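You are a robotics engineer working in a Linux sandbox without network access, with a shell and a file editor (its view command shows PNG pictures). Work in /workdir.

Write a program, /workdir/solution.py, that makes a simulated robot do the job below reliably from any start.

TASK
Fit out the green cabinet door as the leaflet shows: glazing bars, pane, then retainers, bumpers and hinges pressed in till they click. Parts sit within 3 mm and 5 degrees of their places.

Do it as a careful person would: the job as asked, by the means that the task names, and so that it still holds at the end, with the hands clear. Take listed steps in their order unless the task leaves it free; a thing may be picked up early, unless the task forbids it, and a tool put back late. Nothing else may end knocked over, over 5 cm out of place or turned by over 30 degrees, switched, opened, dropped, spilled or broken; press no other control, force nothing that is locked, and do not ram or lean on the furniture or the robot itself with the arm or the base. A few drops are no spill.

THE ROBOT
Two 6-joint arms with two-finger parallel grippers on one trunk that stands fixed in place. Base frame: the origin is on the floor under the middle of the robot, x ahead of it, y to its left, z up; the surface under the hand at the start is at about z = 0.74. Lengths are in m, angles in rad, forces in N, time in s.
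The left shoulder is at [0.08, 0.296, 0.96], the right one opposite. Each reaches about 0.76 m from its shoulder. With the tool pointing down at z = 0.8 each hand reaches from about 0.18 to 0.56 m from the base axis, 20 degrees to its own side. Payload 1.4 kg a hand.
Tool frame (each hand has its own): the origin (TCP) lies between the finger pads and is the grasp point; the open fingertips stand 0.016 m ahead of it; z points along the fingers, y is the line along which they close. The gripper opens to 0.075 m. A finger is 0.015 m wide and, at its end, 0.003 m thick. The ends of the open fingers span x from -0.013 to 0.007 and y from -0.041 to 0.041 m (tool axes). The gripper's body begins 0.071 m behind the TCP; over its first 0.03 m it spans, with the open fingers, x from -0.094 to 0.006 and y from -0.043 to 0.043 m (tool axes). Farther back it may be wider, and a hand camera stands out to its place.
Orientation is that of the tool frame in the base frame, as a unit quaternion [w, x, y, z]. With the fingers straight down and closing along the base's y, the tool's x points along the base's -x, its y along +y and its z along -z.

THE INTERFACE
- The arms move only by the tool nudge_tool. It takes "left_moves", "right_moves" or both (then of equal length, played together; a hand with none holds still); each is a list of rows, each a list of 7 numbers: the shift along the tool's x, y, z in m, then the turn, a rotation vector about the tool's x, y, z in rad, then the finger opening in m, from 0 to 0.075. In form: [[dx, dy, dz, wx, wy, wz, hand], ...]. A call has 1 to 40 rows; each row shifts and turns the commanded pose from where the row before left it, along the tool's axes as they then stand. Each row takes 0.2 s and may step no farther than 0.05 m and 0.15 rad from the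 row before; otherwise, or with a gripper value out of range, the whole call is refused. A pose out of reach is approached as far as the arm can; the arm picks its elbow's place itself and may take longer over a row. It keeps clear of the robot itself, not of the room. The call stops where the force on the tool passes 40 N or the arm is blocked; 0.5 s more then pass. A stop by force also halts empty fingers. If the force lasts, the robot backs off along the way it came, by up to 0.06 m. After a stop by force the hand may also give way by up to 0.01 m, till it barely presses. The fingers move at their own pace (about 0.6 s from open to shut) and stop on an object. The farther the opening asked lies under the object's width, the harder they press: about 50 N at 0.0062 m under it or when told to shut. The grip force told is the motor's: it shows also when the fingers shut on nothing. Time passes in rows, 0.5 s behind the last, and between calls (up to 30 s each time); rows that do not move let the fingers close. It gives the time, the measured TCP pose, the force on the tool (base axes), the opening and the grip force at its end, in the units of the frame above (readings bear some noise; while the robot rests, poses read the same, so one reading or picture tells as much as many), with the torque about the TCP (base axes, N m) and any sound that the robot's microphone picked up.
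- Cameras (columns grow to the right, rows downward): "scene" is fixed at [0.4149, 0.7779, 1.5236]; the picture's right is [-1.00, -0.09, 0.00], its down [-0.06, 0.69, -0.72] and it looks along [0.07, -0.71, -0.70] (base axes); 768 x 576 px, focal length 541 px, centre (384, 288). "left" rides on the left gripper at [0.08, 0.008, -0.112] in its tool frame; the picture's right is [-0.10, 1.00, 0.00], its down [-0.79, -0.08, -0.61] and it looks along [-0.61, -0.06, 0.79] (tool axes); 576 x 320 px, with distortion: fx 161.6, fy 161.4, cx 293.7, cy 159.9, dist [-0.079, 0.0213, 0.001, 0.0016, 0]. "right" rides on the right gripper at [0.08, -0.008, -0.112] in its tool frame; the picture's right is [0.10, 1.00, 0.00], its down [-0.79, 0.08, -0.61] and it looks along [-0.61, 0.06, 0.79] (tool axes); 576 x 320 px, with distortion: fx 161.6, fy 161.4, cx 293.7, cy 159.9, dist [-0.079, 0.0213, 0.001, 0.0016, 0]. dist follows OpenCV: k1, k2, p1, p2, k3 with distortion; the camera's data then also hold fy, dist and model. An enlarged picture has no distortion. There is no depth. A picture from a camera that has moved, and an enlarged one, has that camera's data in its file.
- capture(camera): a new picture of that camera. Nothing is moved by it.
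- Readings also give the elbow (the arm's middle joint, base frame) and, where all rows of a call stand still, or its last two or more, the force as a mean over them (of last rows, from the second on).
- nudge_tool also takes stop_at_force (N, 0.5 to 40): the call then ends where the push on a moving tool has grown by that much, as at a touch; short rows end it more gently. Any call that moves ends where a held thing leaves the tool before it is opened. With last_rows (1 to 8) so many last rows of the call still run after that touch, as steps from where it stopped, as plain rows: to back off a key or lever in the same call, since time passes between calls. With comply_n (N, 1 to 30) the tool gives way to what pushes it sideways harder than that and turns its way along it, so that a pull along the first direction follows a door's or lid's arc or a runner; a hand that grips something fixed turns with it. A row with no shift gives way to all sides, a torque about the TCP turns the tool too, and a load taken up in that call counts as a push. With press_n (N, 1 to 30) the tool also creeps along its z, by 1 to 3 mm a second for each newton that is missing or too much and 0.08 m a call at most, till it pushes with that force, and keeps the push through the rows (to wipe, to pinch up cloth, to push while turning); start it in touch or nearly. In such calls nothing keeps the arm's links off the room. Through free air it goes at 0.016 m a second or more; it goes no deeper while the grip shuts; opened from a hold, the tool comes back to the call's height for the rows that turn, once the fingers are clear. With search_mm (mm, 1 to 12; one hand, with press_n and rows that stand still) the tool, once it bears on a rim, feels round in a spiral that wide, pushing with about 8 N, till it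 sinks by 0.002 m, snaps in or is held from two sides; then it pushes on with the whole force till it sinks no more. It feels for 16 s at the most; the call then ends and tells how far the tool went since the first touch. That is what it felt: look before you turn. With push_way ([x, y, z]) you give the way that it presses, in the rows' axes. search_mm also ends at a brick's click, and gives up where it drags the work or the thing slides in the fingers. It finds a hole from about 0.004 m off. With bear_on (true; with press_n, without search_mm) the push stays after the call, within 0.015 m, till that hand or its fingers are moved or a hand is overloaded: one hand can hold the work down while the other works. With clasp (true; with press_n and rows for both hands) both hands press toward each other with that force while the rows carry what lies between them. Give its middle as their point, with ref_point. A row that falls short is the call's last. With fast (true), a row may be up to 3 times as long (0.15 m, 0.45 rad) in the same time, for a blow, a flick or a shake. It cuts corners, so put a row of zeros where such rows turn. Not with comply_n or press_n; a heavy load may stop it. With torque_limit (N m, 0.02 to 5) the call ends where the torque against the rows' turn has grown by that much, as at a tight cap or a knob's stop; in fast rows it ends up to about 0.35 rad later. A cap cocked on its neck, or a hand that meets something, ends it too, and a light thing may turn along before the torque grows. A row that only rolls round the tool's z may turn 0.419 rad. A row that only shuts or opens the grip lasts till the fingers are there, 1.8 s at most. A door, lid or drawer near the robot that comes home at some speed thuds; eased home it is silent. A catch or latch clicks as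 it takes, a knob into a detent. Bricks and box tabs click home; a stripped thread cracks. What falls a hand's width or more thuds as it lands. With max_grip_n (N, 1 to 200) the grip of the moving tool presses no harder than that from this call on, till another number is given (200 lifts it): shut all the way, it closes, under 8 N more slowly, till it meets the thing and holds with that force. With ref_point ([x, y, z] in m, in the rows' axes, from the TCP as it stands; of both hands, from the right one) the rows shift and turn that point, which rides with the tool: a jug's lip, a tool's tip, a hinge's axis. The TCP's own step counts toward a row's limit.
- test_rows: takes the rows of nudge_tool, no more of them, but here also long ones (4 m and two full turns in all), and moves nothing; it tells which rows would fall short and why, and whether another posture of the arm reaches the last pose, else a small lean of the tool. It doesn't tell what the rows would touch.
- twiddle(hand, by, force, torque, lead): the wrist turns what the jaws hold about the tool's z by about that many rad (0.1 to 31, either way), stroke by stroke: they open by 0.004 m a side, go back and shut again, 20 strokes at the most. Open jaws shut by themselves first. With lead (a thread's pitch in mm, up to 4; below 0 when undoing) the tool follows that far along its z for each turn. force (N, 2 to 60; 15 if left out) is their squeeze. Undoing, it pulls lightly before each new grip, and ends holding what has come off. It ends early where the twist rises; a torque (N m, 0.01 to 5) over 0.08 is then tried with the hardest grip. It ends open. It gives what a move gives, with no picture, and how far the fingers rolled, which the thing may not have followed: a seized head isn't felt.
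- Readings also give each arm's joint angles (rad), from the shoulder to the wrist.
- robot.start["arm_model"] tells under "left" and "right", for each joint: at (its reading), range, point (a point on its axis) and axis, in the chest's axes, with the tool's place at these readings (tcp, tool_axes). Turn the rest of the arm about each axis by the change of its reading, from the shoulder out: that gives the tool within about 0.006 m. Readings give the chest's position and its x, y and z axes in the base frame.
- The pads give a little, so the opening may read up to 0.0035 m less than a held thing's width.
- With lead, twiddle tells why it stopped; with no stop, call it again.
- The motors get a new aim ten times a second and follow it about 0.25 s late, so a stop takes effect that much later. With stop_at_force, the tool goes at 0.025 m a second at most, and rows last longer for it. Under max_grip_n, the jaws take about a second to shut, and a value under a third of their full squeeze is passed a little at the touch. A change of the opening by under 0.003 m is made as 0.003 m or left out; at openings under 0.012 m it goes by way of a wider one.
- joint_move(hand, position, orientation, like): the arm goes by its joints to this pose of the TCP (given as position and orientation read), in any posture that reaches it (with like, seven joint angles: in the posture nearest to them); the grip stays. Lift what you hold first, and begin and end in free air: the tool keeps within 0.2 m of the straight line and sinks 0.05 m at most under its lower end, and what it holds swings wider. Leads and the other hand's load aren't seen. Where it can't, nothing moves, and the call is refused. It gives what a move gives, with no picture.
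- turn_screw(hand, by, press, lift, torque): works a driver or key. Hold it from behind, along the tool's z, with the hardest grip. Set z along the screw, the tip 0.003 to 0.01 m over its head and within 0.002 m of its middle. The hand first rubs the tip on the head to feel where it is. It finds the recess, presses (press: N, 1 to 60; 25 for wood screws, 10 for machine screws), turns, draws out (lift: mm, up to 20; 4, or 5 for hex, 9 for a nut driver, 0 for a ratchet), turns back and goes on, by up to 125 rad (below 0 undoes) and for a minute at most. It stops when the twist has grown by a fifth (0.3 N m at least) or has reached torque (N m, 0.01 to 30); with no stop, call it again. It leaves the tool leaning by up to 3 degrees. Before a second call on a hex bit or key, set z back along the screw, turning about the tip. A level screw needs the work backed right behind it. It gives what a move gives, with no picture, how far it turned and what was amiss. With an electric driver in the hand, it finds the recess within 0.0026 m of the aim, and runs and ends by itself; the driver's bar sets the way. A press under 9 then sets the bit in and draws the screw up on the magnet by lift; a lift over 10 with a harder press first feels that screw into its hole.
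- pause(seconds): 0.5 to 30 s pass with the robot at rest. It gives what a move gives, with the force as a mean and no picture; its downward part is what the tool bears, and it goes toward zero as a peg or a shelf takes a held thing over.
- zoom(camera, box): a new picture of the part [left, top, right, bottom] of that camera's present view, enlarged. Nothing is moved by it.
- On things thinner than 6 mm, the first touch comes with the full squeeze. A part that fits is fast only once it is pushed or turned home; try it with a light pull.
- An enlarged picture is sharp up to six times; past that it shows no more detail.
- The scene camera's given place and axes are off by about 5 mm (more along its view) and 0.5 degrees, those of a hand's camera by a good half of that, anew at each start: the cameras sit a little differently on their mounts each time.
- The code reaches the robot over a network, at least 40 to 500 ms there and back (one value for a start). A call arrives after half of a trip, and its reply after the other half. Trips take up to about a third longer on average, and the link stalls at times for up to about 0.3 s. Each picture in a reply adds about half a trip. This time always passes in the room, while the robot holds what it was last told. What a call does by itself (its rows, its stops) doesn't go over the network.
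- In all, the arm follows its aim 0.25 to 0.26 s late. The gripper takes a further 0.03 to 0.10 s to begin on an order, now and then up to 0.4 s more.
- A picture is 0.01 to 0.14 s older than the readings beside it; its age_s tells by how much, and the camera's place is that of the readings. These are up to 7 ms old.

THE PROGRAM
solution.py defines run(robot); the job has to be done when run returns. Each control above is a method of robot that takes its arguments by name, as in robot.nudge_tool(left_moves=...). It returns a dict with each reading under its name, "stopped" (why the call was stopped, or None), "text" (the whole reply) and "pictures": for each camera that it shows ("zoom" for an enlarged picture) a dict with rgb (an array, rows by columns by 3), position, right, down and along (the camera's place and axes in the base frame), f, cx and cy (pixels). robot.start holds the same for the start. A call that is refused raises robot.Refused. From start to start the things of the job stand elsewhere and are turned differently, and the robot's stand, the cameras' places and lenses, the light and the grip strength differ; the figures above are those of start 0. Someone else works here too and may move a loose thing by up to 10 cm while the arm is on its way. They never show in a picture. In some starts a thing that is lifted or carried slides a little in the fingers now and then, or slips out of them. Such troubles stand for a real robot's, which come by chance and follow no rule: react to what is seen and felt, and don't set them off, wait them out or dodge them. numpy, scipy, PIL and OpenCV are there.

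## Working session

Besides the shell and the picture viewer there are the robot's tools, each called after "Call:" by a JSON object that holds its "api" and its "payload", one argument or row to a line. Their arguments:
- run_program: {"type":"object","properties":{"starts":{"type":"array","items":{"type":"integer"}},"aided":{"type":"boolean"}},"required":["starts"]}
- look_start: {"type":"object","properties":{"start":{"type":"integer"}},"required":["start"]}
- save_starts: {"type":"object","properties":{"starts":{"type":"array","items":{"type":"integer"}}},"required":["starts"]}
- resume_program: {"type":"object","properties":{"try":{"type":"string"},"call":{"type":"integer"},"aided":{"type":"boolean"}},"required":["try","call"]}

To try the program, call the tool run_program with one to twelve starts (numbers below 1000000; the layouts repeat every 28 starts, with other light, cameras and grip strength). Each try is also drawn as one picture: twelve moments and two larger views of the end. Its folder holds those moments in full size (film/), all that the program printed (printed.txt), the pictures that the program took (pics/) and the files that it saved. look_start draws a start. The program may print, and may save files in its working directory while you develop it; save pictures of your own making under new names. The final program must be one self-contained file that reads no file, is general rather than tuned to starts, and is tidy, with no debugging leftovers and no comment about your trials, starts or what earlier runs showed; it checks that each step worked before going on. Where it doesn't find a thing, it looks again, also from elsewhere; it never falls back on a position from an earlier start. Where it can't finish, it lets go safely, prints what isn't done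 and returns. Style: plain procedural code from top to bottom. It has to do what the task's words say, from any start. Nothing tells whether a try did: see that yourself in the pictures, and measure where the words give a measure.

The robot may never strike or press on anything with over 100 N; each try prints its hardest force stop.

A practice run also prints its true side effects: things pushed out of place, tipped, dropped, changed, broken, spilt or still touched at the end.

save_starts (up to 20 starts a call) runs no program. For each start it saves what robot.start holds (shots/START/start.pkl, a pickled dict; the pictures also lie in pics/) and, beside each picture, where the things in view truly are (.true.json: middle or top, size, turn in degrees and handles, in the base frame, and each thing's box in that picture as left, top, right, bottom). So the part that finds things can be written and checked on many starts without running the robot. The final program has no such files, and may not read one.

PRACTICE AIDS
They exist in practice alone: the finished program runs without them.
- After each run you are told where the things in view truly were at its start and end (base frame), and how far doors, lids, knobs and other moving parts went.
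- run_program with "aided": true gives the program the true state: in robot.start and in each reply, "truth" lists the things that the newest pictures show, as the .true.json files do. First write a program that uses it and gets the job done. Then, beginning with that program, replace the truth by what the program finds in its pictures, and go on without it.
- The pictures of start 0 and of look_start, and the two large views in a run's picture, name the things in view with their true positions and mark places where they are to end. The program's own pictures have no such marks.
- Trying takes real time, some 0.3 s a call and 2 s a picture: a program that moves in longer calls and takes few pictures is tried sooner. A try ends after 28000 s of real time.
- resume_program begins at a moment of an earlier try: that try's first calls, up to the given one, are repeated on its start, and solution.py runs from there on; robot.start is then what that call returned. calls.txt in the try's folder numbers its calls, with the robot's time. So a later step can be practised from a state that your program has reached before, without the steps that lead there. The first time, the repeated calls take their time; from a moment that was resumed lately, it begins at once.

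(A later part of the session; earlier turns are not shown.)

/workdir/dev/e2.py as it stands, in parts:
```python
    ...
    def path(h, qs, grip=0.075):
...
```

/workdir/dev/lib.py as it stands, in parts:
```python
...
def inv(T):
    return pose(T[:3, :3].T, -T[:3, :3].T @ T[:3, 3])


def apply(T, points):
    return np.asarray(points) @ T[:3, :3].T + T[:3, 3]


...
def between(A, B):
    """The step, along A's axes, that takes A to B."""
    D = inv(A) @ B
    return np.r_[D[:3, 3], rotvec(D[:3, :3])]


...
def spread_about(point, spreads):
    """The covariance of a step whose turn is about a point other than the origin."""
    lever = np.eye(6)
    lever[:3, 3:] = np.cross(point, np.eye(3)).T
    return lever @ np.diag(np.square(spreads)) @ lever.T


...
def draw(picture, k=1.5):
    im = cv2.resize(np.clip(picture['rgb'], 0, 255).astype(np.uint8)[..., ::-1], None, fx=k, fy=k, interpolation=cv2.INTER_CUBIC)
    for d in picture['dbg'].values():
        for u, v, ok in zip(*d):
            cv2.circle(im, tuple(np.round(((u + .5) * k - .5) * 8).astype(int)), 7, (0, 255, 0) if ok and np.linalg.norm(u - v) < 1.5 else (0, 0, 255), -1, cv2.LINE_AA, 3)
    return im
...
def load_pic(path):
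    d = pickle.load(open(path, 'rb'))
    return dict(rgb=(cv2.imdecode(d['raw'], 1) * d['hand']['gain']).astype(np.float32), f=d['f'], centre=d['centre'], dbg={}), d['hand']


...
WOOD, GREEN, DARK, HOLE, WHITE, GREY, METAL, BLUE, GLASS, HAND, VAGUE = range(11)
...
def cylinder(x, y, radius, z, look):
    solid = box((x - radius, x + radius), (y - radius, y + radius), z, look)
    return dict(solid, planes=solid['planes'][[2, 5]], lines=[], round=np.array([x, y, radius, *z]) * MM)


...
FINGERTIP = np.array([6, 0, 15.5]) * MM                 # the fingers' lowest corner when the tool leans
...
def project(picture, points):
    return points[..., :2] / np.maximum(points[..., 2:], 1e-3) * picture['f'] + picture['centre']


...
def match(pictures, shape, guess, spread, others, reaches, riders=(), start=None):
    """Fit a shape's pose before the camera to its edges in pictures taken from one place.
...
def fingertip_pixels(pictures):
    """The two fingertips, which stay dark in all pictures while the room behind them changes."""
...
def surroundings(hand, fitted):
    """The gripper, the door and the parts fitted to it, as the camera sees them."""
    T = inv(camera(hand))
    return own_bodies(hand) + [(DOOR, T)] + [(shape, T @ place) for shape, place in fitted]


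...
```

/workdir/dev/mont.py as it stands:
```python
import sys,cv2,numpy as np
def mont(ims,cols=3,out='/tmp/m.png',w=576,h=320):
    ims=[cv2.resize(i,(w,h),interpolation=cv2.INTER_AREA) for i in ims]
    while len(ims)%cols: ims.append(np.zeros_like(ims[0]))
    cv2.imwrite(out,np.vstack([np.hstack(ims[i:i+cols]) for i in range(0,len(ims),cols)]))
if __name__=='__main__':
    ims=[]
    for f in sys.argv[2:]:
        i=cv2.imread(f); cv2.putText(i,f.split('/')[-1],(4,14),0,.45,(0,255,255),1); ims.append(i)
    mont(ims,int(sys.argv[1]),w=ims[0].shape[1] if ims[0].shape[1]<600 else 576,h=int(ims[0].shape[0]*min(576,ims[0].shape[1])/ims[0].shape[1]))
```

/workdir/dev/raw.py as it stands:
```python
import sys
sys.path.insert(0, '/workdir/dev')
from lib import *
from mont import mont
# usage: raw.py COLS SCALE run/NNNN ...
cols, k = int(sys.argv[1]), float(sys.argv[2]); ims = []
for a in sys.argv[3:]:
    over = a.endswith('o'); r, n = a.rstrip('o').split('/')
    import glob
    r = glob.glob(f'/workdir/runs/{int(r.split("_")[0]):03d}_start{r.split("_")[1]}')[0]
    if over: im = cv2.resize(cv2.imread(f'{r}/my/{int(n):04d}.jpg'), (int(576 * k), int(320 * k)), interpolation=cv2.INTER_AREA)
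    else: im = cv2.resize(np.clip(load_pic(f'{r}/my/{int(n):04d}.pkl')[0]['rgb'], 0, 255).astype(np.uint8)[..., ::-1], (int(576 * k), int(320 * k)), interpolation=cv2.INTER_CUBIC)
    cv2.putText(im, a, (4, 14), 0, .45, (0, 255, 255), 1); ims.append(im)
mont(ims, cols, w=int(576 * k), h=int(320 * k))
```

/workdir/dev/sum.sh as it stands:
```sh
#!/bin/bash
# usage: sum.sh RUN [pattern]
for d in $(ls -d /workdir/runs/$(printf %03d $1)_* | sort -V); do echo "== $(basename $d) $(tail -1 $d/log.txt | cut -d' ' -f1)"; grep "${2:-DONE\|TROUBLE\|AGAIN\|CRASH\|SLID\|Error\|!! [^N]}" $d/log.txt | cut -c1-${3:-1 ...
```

View /tmp/m.png

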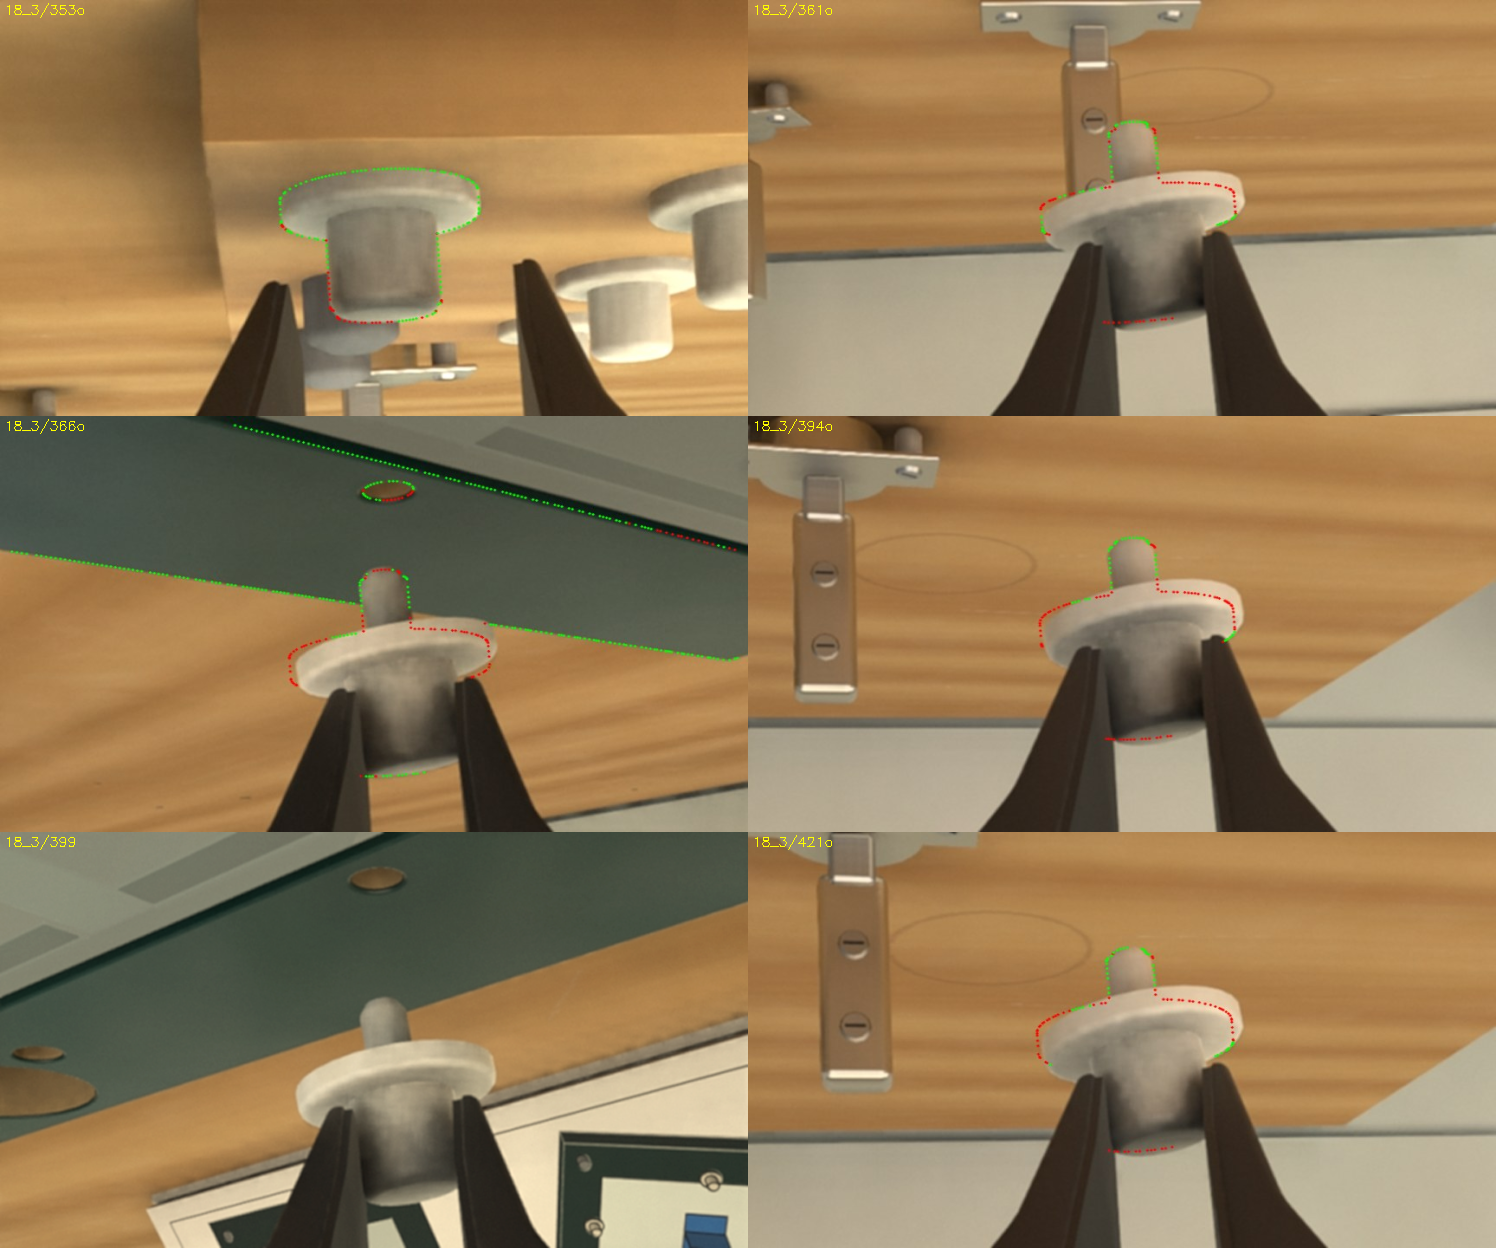

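```bash
cd /workdir; ls runs/019_start14/my | tail -12 | tr '\n' ' '; python3 dev/raw.py 2 1.0 19_14/224 19_14/224o 19_3/223 19_0/229; dev/sum.sh 19 'work\|  at' 200 | sed -n 1,40p
```

```text
0202.jpg 0202.pkl 0211.jpg 0211.pkl 0214.jpg 0214.pkl 0217.jpg 0217.pkl 0219.jpg 0219.pkl 0224.jpg 0224.pkl == 019_start0 
53/84s  at [-0.1 -0.1 23.4 0.8 2.7 -4.2] truth 0 -137 48 y-174 t0 est [-0.1 -137.1 47.8] 0
58/91s  work [0. 0.] [-0.3 -0.6 7.1] 0 -137 31 y-175 t1
60/94s  work [0. 0.] [-0.2 -0.2 1.4] 0 -137 26 y-175 t0
102/169s  at [-3.1 0.7 19.5 -4.4 8.9 -4. ] truth 85 2 44 y-165 t1 est [84.8 2.2 44. ] 1
105/174s  work [0. 0.] [-0.1 -0.3 9.3] 87 0 35 y-165 t1
107/176s  work [0. 0.] [0.2 0.1 4.8] 87 0 29 y-165 t0
149/246s  at [-1. 0.8 23.9 -1.7 -12.3 -0.1] truth -1 138 49 y-148 t0 est [-0.7 138.2 48.3] 1
154/254s  work [0. 0.] [3.9 1.3 9.9] 4 136 35 y-148 t1
156/256s  work [0. 0.] [3.5 1.2 9.9] 4 136 34 y-148 t1
158/258s  work [-0.7 -0.2] [-0.1 0.5 5.1] -1 137 29 y-147 t1
160/261s  work [-0. -0.] [0.4 0.2 1.4] 0 137 26 y-148 t1
193/309s  at [-0.5 0.7 21.9 22.7 -9.5 -7.9] truth -88 1 47 y-164 t1 est [-87.2 0.7 46.3] 1
196/314s  work [0. 0.] [2. 0. 8.7] -86 -1 34 y-164 t1
198/316s  work [0. 0.] [-0. -0.2 3.7] -88 0 29 y-163 t3
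== 019_start3 
42/75s  at [-2.3 -1. 22. 1.6 -0.9 -6.1] truth -3 -135 47 y-145 t0 est [-2.4 -136. 46.5] 0
47/84s  work [0. 0.] [0.6 0.9 10.3] 1 -136 37 y-144 t1
49/86s  work [0. 0.] [-0.5 -0.2 9.1] -1 -136 34 y-144 t0
51/89s  work [0.7 0.2] [0. -0. 6.9] -1 -137 31 y-142 t0
53/92s  work [0. 0.] [-0. -0.2 4.5] -1 -137 29 y-144 t0
94/175s  at [-2.1 -0.2 22.5 -1.1 1.2 -4.5] truth 84 1 47 y-143 t0 est [85.1 1. 47. ] 0
97/181s  work [0. 0.] [1.3 -0.9 6.4] 87 -1 32 y-143 t1
99/184s  work [0. 0.] [0.4 -0.3 1.8] 87 0 27 y-143 t4
137/257s  at [-1.4 -0.9 23.6 -6.5 2.7 -8.1] truth -1 136 48 y-133 t1 est [-1.6 136.8 48. ] 0
142/266s  work [0. 0.] [1. 1. 9.1] 2 137 33 y-132 t0
144/269s  work [0. 0.] [-0.1 0.2 5.6] 0 137 30 y-132 t0
146/272s  work [0. 0.] [0.1 0.1 1.8] 0 137 26 y-132 t0
183/340s  at [-1.8 -2. 22. 8. -1.6 -5.5] truth -90 0 47 y-147 t0 est [-89.8 -0.3 46.4] 0
188/349s  work [0. 0.] [0.9 -0.8 7.3] -87 -1 32 y-147 t0
190/352s  work [0. 0.] [-0.8 -0.4 2.9] -87 0 28 y-147 t5
== 019_start14 
42/73s  at [-2.5 -0.4 21.2 1.1 6.9 -0.3] truth -2 -135 46 y-165 t1 est [-2. -135.5 45.6] 0
44/78s  work [0. 0.] [0.1 -0.5 7.1] -1 -137 31 y-165 t1
46/80s  work [0. 0.] [-0.1 -0.2 1.5] -1 -137 26 y-165 t1
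84/151s  at [-1.5 -0.1 21.1 -1.9 7.9 1.9] truth 85 1 46 y-157 t1 est [85.8 0.7 45.6] 0
86/156s  work [0. 0.] [-0.3 -0.2 4.7] 86 1 29 y-158 t0
139/252s  at [-0.5 -0.6 22.8 7.3 3.5 -1.2] truth -2 138 47 y-148 t0 est [-0.7 136.6 47.2] 0
142/258s  work [0. 0.] [3.6 -0.4 10. ] 2 136 34 y-148 t1
144/260s  work [0. 0.] [3.7 -0.4 10. ] 2 136 34 y-148 t1
```

View /tmp/m.png

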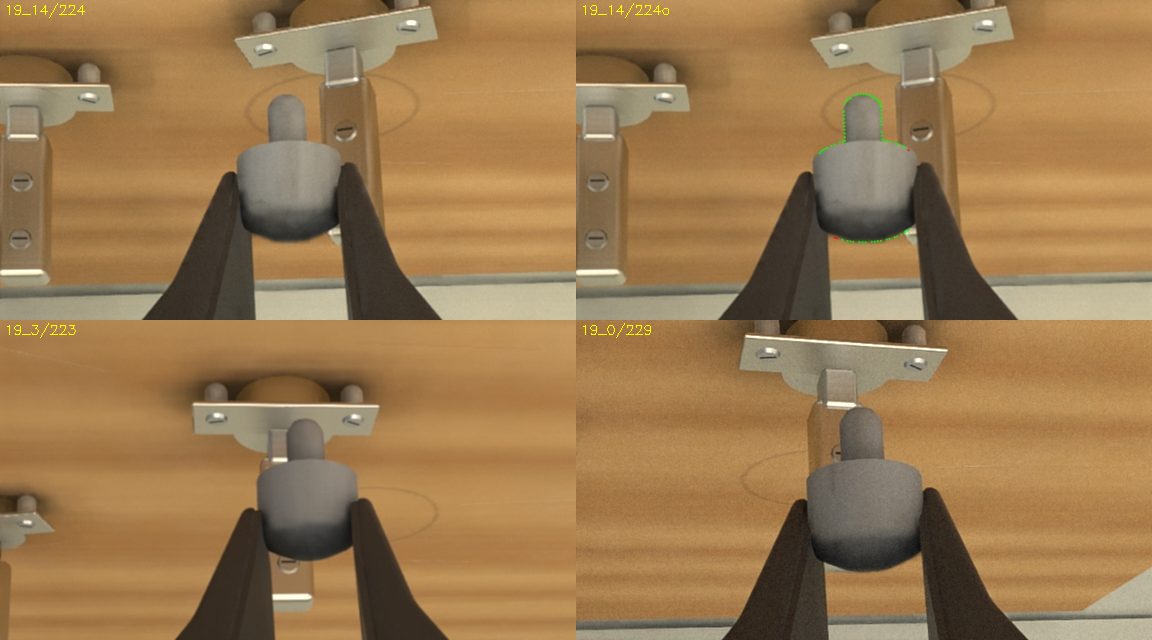

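```bash
cd /workdir; cat > dev/t7.py <<'E'
import sys; sys.path.insert(0,'/workdir/dev')
from lib import *
import lib
from mont import mont
def shape(z0,z1,r2,z2,tip):
    return [cylinder(0,0,r,(z,z0),GREY) for r,z in ((3,tip),(2.3,tip*.36),(1.2,tip*.08))]+[cylinder(0,0,r,(z0,z),GREY) for r,z in ((8,z1),(r2,z2))]
P=[('019_start14',224),('019_start3',223),('019_start0',229)]
ims=[]
for par in [(11.7,20.9,7.2,22,2),(10,20.9,7.2,22,2),(10,20,6.5,22,2.5),(10,19,6,22,2.5)]:
    sh=shape(*par); out=[]
    for r,n in P:
        pic,hand=load_pic(f'/workdir/runs/{r}/my/{n:04d}.pkl')
        held=hand['held']; hand['held']=None
        others=surroundings(hand,[]); guess=inv(hand['mount'])@held['grasped']
        pivot=np.array([0,0,.0175])
        fit=match([pic],sh,guess,spread_about(pivot,[.001,.0007,.0005,.06,.03,1e-4]),others,(10,6,3,2))
        out.append(f"{fit['share']:.2f} {between(guess,fit['pose'])*1e3}")
        if r.endswith('14') or r.endswith('t0'): ims.append(draw(pic,1.5)[60:420,250:620])
    print(par,*out)
mont(ims,4,w=370,h=360)
E
python3 dev/t7.py
```

```text
(11.7, 20.9, 7.2, 22, 2) 0.62 [  0.2  -0.1   0.1   8.3 -17.7   0. ] 0.54 [  0.9   2.8   0.3  15.9 -11.1   0. ] 0.62 [  0.1  -0.1   0.1  11.8 -15.2   0.1]
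(10, 20.9, 7.2, 22, 2) 0.69 [  1.2  -0.4   0.6 -32.8   0.4   0. ] 0.20 [ 1.2  0.6  0.7 14.7 -5.  -0. ] 0.86 [ 0.9 -0.1  0.8 15.1 38.3 -0. ]
(10, 20, 6.5, 22, 2.5) 0.76 [  1.   -0.4   0.6 -36.9  -3.3   0.1] 0.07 [ 0.2  0.   0.1 -0.7 -1.8 -0. ] 0.76 [ 0.8 -0.2  0.9 10.3 35.9  0. ]
(10, 19, 6, 22, 2.5) 0.84 [  0.8  -0.3   0.8 -26.9   8.1   0.1] 0.08 [ 0.1 -0.   0.1 -2.3 -1.6  0. ] 0.81 [ 0.8 -0.1  0.9 18.9 30.2 -0. ]
```

View /tmp/m.png

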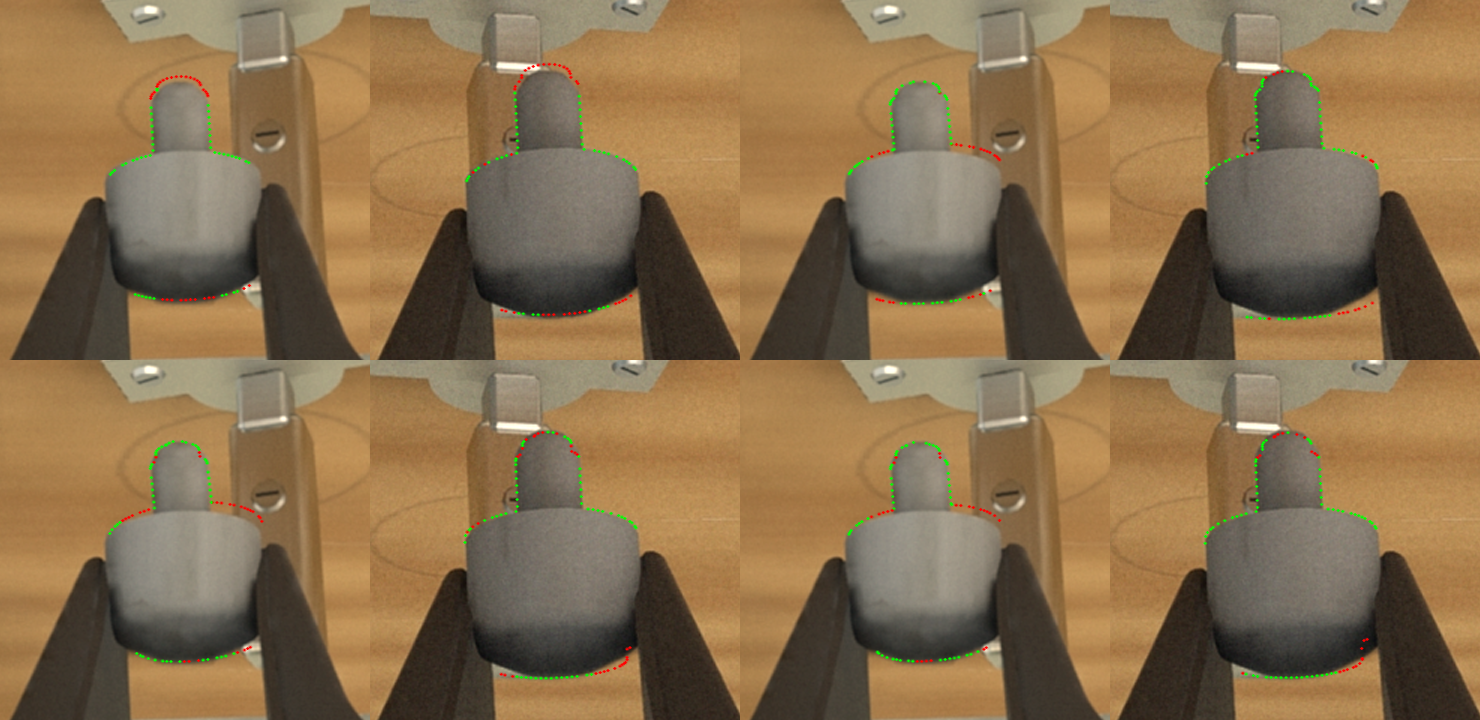

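```bash
cd /workdir; grep -A12 'PICK bumper' runs/019_start14/log.txt | cut -c1-150 | grep part; cat > dev/t7.py <<'E'
import sys,itertools; sys.path.insert(0,'/workdir/dev')
from lib import *
from mont import mont
def shape(z0,z1,r2,tip,z2=22):
    return [cylinder(0,0,r,(z,z0),GREY) for r,z in ((3,tip),(3-tip*.29,tip*.29))]+[cylinder(0,0,r,(z0,z),GREY) for r,z in ((8,z1),(r2,z2))]
P=[('019_start14',224),('019_start0',229),('019_start3',223)]
L=[load_pic(f'/workdir/runs/{r}/my/{n:04d}.pkl') for r,n in P]
res=[]
for par in itertools.product((10.5,11,11.5),(19,20,21),(6,7),(1,2,3)):
    sh=shape(*par); out=[]; tot=0
    for pic,hand in L:
        held=hand['held']; hand['held']=None
        others=surroundings(hand,[]); guess=inv(hand['mount'])@held['grasped']; hand['held']=held
        G=hand['mount']@guess
        pitch=None
        pivot=np.array([0,0,.0175])
        fit=match([pic],sh,guess,spread_about(pivot,[.001,.0007,.0005,.03,.01,1e-4]),others,(10,6,3,2))
        out.append(f"{fit['share']:.2f} {between(guess,fit['pose'])[:5]*1e3}"); tot+=fit['share']
    res.append((tot,par,out))
for r in sorted(res,key=lambda r:-r[0])[:6]: print(r[1],*r[2])
E
time python3 dev/t7.py;  python3 dev/raw.py 2 1.0 19_14/217 19_14/219o 19_0/224o 19_3/218o 2>/dev/null || ls runs/019_start0/my | tail -8
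```

```text
217/392s  part 1.0 99 [-48.6 418.1 5.6] [0.4 -0. -0.3 0.6 0. 0. ]
219/395s  part 0.9 95 [-48. 417.9 5.5] [0.5 -0.3 -0.1 0.8 -0.5 0. ]
 File "solution.py", line 1173, in fit_part
(10.5, 21, 6, 2) 0.99 [ 1.1 -0.2  0.8  8.9 -2. ] 0.92 [ 0.9 -0.1  0.8 11.7 -1.5] 0.14 [ 0.6 -0.   0.4 -0.6 -0. ]
(10.5, 20, 6, 2) 0.96 [ 1.2 -0.2  0.7  9.1 -1.7] 0.90 [ 1.  -0.1  0.8 11.9 -1.4] 0.15 [0.5 0.2 0.2 0.  0.2]
(10.5, 19, 6, 2) 0.95 [ 1.2 -0.2  0.7  9.  -1.7] 0.88 [ 0.9 -0.1  0.8 11.9 -1.6] 0.15 [0.5 0.2 0.2 0.  0.2]
(10.5, 21, 6, 3) 0.92 [ 1.  -0.2  0.7  7.3  2.2] 0.86 [ 0.8 -0.1  0.8 12.   0.6] 0.13 [ 0.6  0.1  0.4 -0.2 -0. ]
(11.5, 20, 7, 3) 0.67 [ 0.1 -0.1  0.2  7.8 -0.6] 0.71 [ 0.  -0.1  0.2 11.3 -1.2] 0.52 [ 0.9  2.7  0.4 11.9 -1. ]
(11.5, 21, 7, 3) 0.67 [ 0.1 -0.1  0.2  7.8 -0.6] 0.71 [ 0.  -0.1  0.2 11.3 -1.2] 0.52 [ 0.9  2.7  0.4 14.3 -0.8]
0216.jpg
0216.pkl
0219.jpg
0219.pkl
0221.jpg
0221.pkl
0229.jpg
0229.pkl
real	0m5.144s
user	0m5.121s
sys	0m0.106s
```

```bash
cd /workdir; ls runs/019_start3/my | tail -8 | tr '\n' ' '; python3 dev/raw.py 2 1.1 19_14/217 19_14/219o 19_0/221o 19_3/223o;  dev/sum.sh 19 'PICK bumper\|miss\|width' | grep -A3 bumper
```

```text
0212.jpg 0212.pkl 0215.jpg 0215.pkl 0217.jpg 0217.pkl 0223.jpg 0223.pkl 216/348s PICK bumper [-108.4 430.8 5.8] yaw 13 tilt 41
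225/364s  grasp miss [1.3 0.5 0.8 -0.5 -2.2 2.4]
226/365s  width 0.0145 49.8 [15.7 -0.5 24.6]
== 019_start3 
--
212/397s PICK bumper [-99.5 401.5 5.9] yaw 9 tilt 37
219/411s  grasp miss [2.7 -0.4 2.2 -0.4 -1.6 1.3]
220/412s  width 0.0138 54.9 [17. 0.4 25.7]
== 019_start14 
--
214/385s PICK bumper [-49. 418. 5.9] yaw 9 tilt 39
220/398s  grasp miss [-1. 0.3 0.9 1.4 -1.8 -0.6]
221/399s  width 0.0148 59.8 [13.6 -0.3 26.6]
```

View /tmp/m.png

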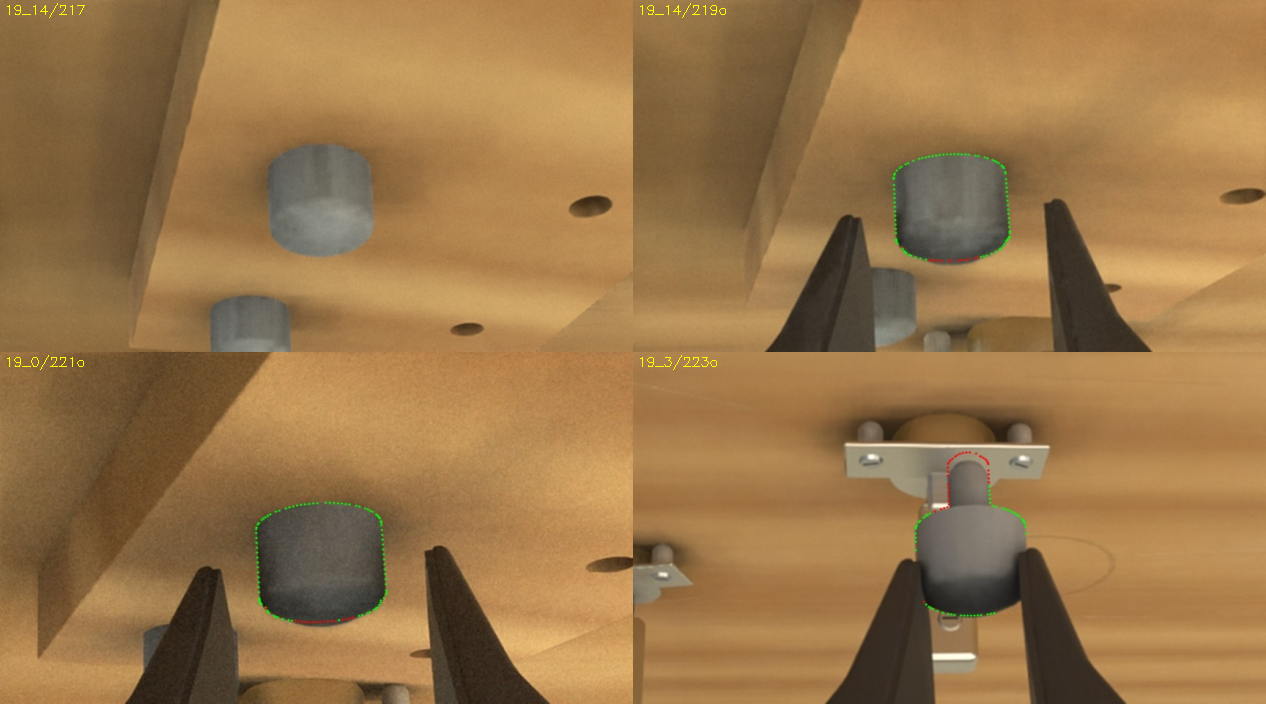

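```bash
cd /workdir; dev/sum.sh 19 'held\|mount' 150 | cut -d' ' -f1-22; python3 - <<'E'
import sys; sys.path.insert(0,'/workdir/dev')
from lib import *
for n in (89,223):
    pic,hand=load_pic(f'/workdir/runs/019_start3/my/{n:04d}.pkl')
    print(pic['f'],pic['centre'],hand['width'], project(pic,apply(inv(hand['mount']),[FINGERTIP+[0,s*.008,0] for s in (-1,1)])))
E
python3 dev/raw.py 3 0.8 19_3/89o 19_3/94o 19_3/223 19_3/217 19_3/132o 19_3/37o
```

```text
== 019_start0 
19/26s mount [141.1 138.5 453.6 75.5] [-1.6 2.4 25.4] [4.22, 4.22]
23/29s mount [141.1 138.5 434.8 113.5] [0.4 -0.5 15. ] [0.05, 0.05]
48/74s  held 0.55 76 [0.2 0.1 0. 25.4 -7.7 0. ] slid 0.59 80 [0.8 0. -0.1 26.1 -6.1 0. ]
53/84s  held 0.72 89 [0.5 -0. 0. 21.6 -8.2 0. ] slid 0.72 89 [1.3 -0.1 -0.1 20.1 -8.7 0. ]
97/159s  held 0.73 91 [-0.8 -0. -0.6 15. -5.2 0. ] slid 0.73 92 [-1.1 0. -0.5 15.4 -4.4 0. ]
102/169s  held 0.64 83 [-0.8 -0.1 -0.6 12.4 -4.9 0. ] slid 0.63 84 [-1.2 -0.1 -0.5 13. -5.5 0. ]
144/239s  held 0.92 103 [-1.5 -0.8 -0.7 -17.5 17. -0. ] slid 0.93 107 [-1.1 -0.8 -1. -16.8 13. -0. ]
149/246s  held 1.0 120 [-1.5 -0.8 -0.6 -18.5 8.2 -0. ] slid 1.0 120 [-1.5 -0.8 -0.6 -17.7 10.5 -0. ]
188/300s  held 0.97 95 [-0.2 -0.4 -0.1 -3.2 8.3 0. ] slid 0.96 96 [-0.3 -0.4 -0.1 -3.1 11. -0. ]
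193/309s  held 0.98 96 [-0.1 -0. -0. 17.2 0.7 0. ] slid 0.97 93 [-0. -0. -0.1 18.7 -0.6 0. ]
229/368s  held 0.6 52 [0.1 -0.1 0.1 11.8 -12.4 0. ] slid 0.88 76 [5.2 -0.4 -0.5 15.4 -146.1 -0. ]
== 019_start3 
19/31s mount [148.7 144.5 400. 120.5] [4.8 0.6 -6.6] [0.36, 0.36]
37/64s  held 0.72 88 [0.2 2.4 -0.1 1.3 -5.7 0. ] slid 0.71 90 [0.2 2.4 -0.1 -0.1 -5.8 0. ]
42/75s  held 0.91 113 [-0.1 2.4 0.1 -1.8 -13. 0. ] slid 0.87 102 [-0.5 2.4 0.1 -2.4 -11.7 0. ]
89/164s  held 0.35 40 [-0. 1. 0.2 -32.4 22.9 -0.1] slid 0.74 88 [1.4 2.5 0.4 1.5 -21.8 0. ]
94/175s  held 0.74 90 [-0.2 -0. 0. -0.9 -0.5 -0. ] slid 0.74 88 [-0.7 -0. 0.2 -1.7 -0.9 -0. ]
132/249s  held 0.92 98 [0.4 2.4 -0.2 -3.2 2.8 -0. ] slid 0.96 102 [1.1 2.3 -0.5 -5.4 -6.9 -0. ]
137/257s  held 0.98 97 [0.1 2.3 0.1 -7.5 0.1 -0. ] slid 0.97 97 [-0. 2.3 0.1 -9.2 1. -0. ]
178/331s  held 0.86 83 [0.4 2.9 0. 27.4 -0.5 0. ] slid 0.91 89 [1. 2.9 -0.2 24.2 -10.9 0. ]
183/340s  held 0.91 85 [0.4 2.9 0.1 29.8 -5.5 0. ] slid 0.91 85 [0.5 2.9 0.1 28.4 -6.6 0. ]
223/416s  held 0.16 14 [-0.5 -0.3 -0.2 -17.5 4.3 -0. ] slid 0.61 54 [1.7 2.7 0.3 14.5 -50.5 0. ]
== 019_start14 
19/31s mount [144.4 150.5 407.7 130.5] [3.2 -2.4 0.2] [0.3, 0.3]
37/63s  held 0.38 45 [-0. 0. -0.1 10.3 -4. 0. ] slid 0.39 46 [-0.2 0. -0.1 10.8 -5.2 0. ]
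42/73s  held 0.33 41 [0. -0.1 -0. 7.4 -6.3 0. ] slid 0.34 43 [-0. -0.1 -0.1 12.2 -12.4 0. ]
79/142s  held 0.83 100 [-0.4 -0. -0.6 11.3 -3.9 -0. ] slid 0.84 103 [-0. -0.1 -0.7 11.5 -3. 0. ]
84/151s  held 0.73 92 [-0.5 -0.1 -0.5 9.7 -5.5 -0. ] slid 0.73 91 [0.2 -0.2 -0.7 9.3 -2.3 0. ]
134/244s  held 0.69 74 [0.4 0.1 -0. 16.6 2.5 0. ] slid 0.73 80 [1.3 -0.1 -0.6 8.6 3.8 -0. ]
139/252s  held 0.95 100 [0. 0.1 0.1 24.9 4.3 0. ] slid 0.95 101 [0. 0.1 0.1 24.1 4.5 0. ]
182/328s  held 0.88 86 [0.2 -0.1 0.2 14.4 6.9 0. ] slid 0.88 85 [-0.1 -0. 0.3 15. 12.3 0. ]
187/337s  held 0.97 97 [0.4 -0.1 0.2 12.6 1.1 0. ] slid 0.98 97 [0.6 -0.1 0.1 13.4 -2.1 0. ]
224/403s  held 0.57 44 [0.2 -0.1 0.1 7.9 -14.6 0. ] slid 0.96 71 [5.6 -0.6 -0.6 4.3 -144.7 -0. ]
953.7 [325.4 282.4] 0.0125 [[245.3 160.7]
 [344.5 152.1]]
950.5 [323.2 308.6] 0.0138 [[243.3 187.3]
 [342.2 178.8]]
```

```bash
cd /workdir; ls runs/019_start3/my | grep pkl | head -16 | tr '\n' ' '; grep -h 'mount' runs/0{08,13,14,15,18,19}_*/log.txt | cut -c1-110; cat > dev/t8.py <<'E'
import sys,glob; sys.path.insert(0,'/workdir/dev')
from lib import *
from mont import mont
ims=[]
for r in sys.argv[1:]:
    pics=[]
    for f in sorted(glob.glob(f'/workdir/runs/{r}/my/00[0-2]*.pkl')):
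        p,h=load_pic(f)
        if 490<p['f']<545 and abs(p['centre'][0]-288)<25 and abs(p['centre'][1]-198)<25: pics.append(p)
    pics=pics[:4]; print(r,len(pics),[ (p['f'],p['centre']) for p in pics[:1]])
    tips=fingertip_pixels(pics)
    b=np.max([p['rgb'] for p in pics],0)
    for im in (pics[0]['rgb'],b):
        im=np.clip(im,0,255).astype(np.uint8)[...,::-1].copy()
        for t in tips: cv2.circle(im,tuple(int(k) for k in t),2,(0,0,255),-1)
        ims.append(im)
mont(ims,2,w=576,h=320)
E
python3 dev/t8.py 019_start3 019_start0 019_start14
```

```text
0003.pkl 0005.pkl 0006.pkl 0007.pkl 0009.pkl 0010.pkl 0011.pkl 0013.pkl 0014.pkl 0015.pkl 0017.pkl 0018.pkl 0019.pkl 0021.pkl 0022.pkl 0024.pkl 19/24s mount [154.4 119.5 414. 122.5] [1.8 3.2 -3.9] [2.86, 2.86]
23/27s mount [154.4 119.5 413.4 140.5] [1.8 0.6 -4.2] [0.16, 0.16]
44/57s mount [141.1 138.5 451.1 74.5] [-1.3 2.7 24.6] [4.39, 4.39]
48/61s mount [141.1 138.5 434.8 113.5] [0.4 -0.5 15. ] [0.05, 0.05]
19/27s mount [152.8 131.5 413.8 155.5] [0.7 -1.3 -1.2] [0.31, 0.31]
43/65s mount [147.7 154.5 413.9 131.5] [2. -2.8 1.7] [0.07, 0.07]
19/27s mount [158.3 121.5 424.9 145.5] [-2.1 0.1 1.5] [0.15, 0.15]
43/65s mount [144.4 150.5 407.7 130.5] [3.2 -2.4 0.2] [0.3, 0.3]
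19/24s mount [154.7 120.5 421.8 142.5] [0.9 0.2 1. ] [0.08, 0.08]
43/55s mount [143.1 146.5 390.3 99.5] [7.2 4.1 -6.2] [3.83, 3.83]
47/59s mount [143.1 146.5 406.4 124.5] [4.5 -0.5 0.1] [0.1, 0.1]
19/29s mount [150.8 123.5 420.2 146.5] [0.8 -1.3 2.6] [0.02, 0.02]
43/69s mount [160.2 146.5 415.8 83.5] [0.6 4.9 1.1] [5.86, 5.86]
47/74s mount [160.2 146.5 435.1 122.5] [-2.3 -1.2 6.1] [0.07, 0.07]
19/26s mount [141.1 138.5 453. 73.5] [-1.5 2.6 25.4] [4.46, 4.46]
23/29s mount [141.1 138.5 434.6 113.5] [0.5 -0.5 14.9] [0.05, 0.05]
19/31s mount [144.4 150.5 407.7 130.5] [3.2 -2.4 0.2] [0.3, 0.3]
19/26s mount [141.1 138.5 451.1 75.5] [-1.3 2.6 24.5] [4.28, 4.28]
23/30s mount [141. 138.5 434.8 113.5] [0.5 -0.5 15.1] [0.05, 0.05]
19/31s mount [144.4 150.5 407.7 130.5] [3.2 -2.4 0.3] [0.3, 0.3]
19/32s mount [148.4 144.5 397.9 113.5] [5.2 1.7 -7. ] [1.43, 1.43]
23/36s mount [148.6 144.5 415.2 121.5] [2.4 -0.7 2. ] [0.02, 0.02]
222/404s mount [169.6 122.5 431.6 143.5] [-3.1 -0.3 -1.6] [0.2, 0.2]
19/26s mount [141.2 138.5 451.8 75.5] [-1.4 2.5 24.7] [4.26, 4.26]
23/30s mount [141.2 138.5 434.8 113.5] [0.4 -0.5 14.9] [0.05, 0.05]
19/31s mount [144.6 150.5 407.7 130.5] [3.2 -2.4 0.2] [0.29, 0.29]
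19/32s mount [148.6 144.5 398.7 119.5] [5. 0.8 -7.1] [0.53, 0.53]
288/448s mount [169.6 122.5 431.6 143.5] [-3.1 -0.3 -1.6] [0.2, 0.2]
19/32s mount [163.2 153.5 423.7 133.5] [-2. -2.7 -1.7] [0.28, 0.28]
19/26s mount [141.1 138.5 453.6 75.5] [-1.6 2.4 25.4] [4.22, 4.22]
23/29s mount [141.1 138.5 434.8 113.5] [0.4 -0.5 15. ] [0.05, 0.05]
19/31s mount [144.4 150.5 407.7 130.5] [3.2 -2.4 0.2] [0.3, 0.3]
19/31s mount [148.7 144.5 400. 120.5] [4.8 0.6 -6.6] [0.36, 0.36]
019_start3 4 [(498.9, array([288.4, 198.6]))]
019_start0 4 [(498.9, array([288.4, 198.6]))]
019_start14 4 [(498.9, array([288.4, 198.6]))]
```

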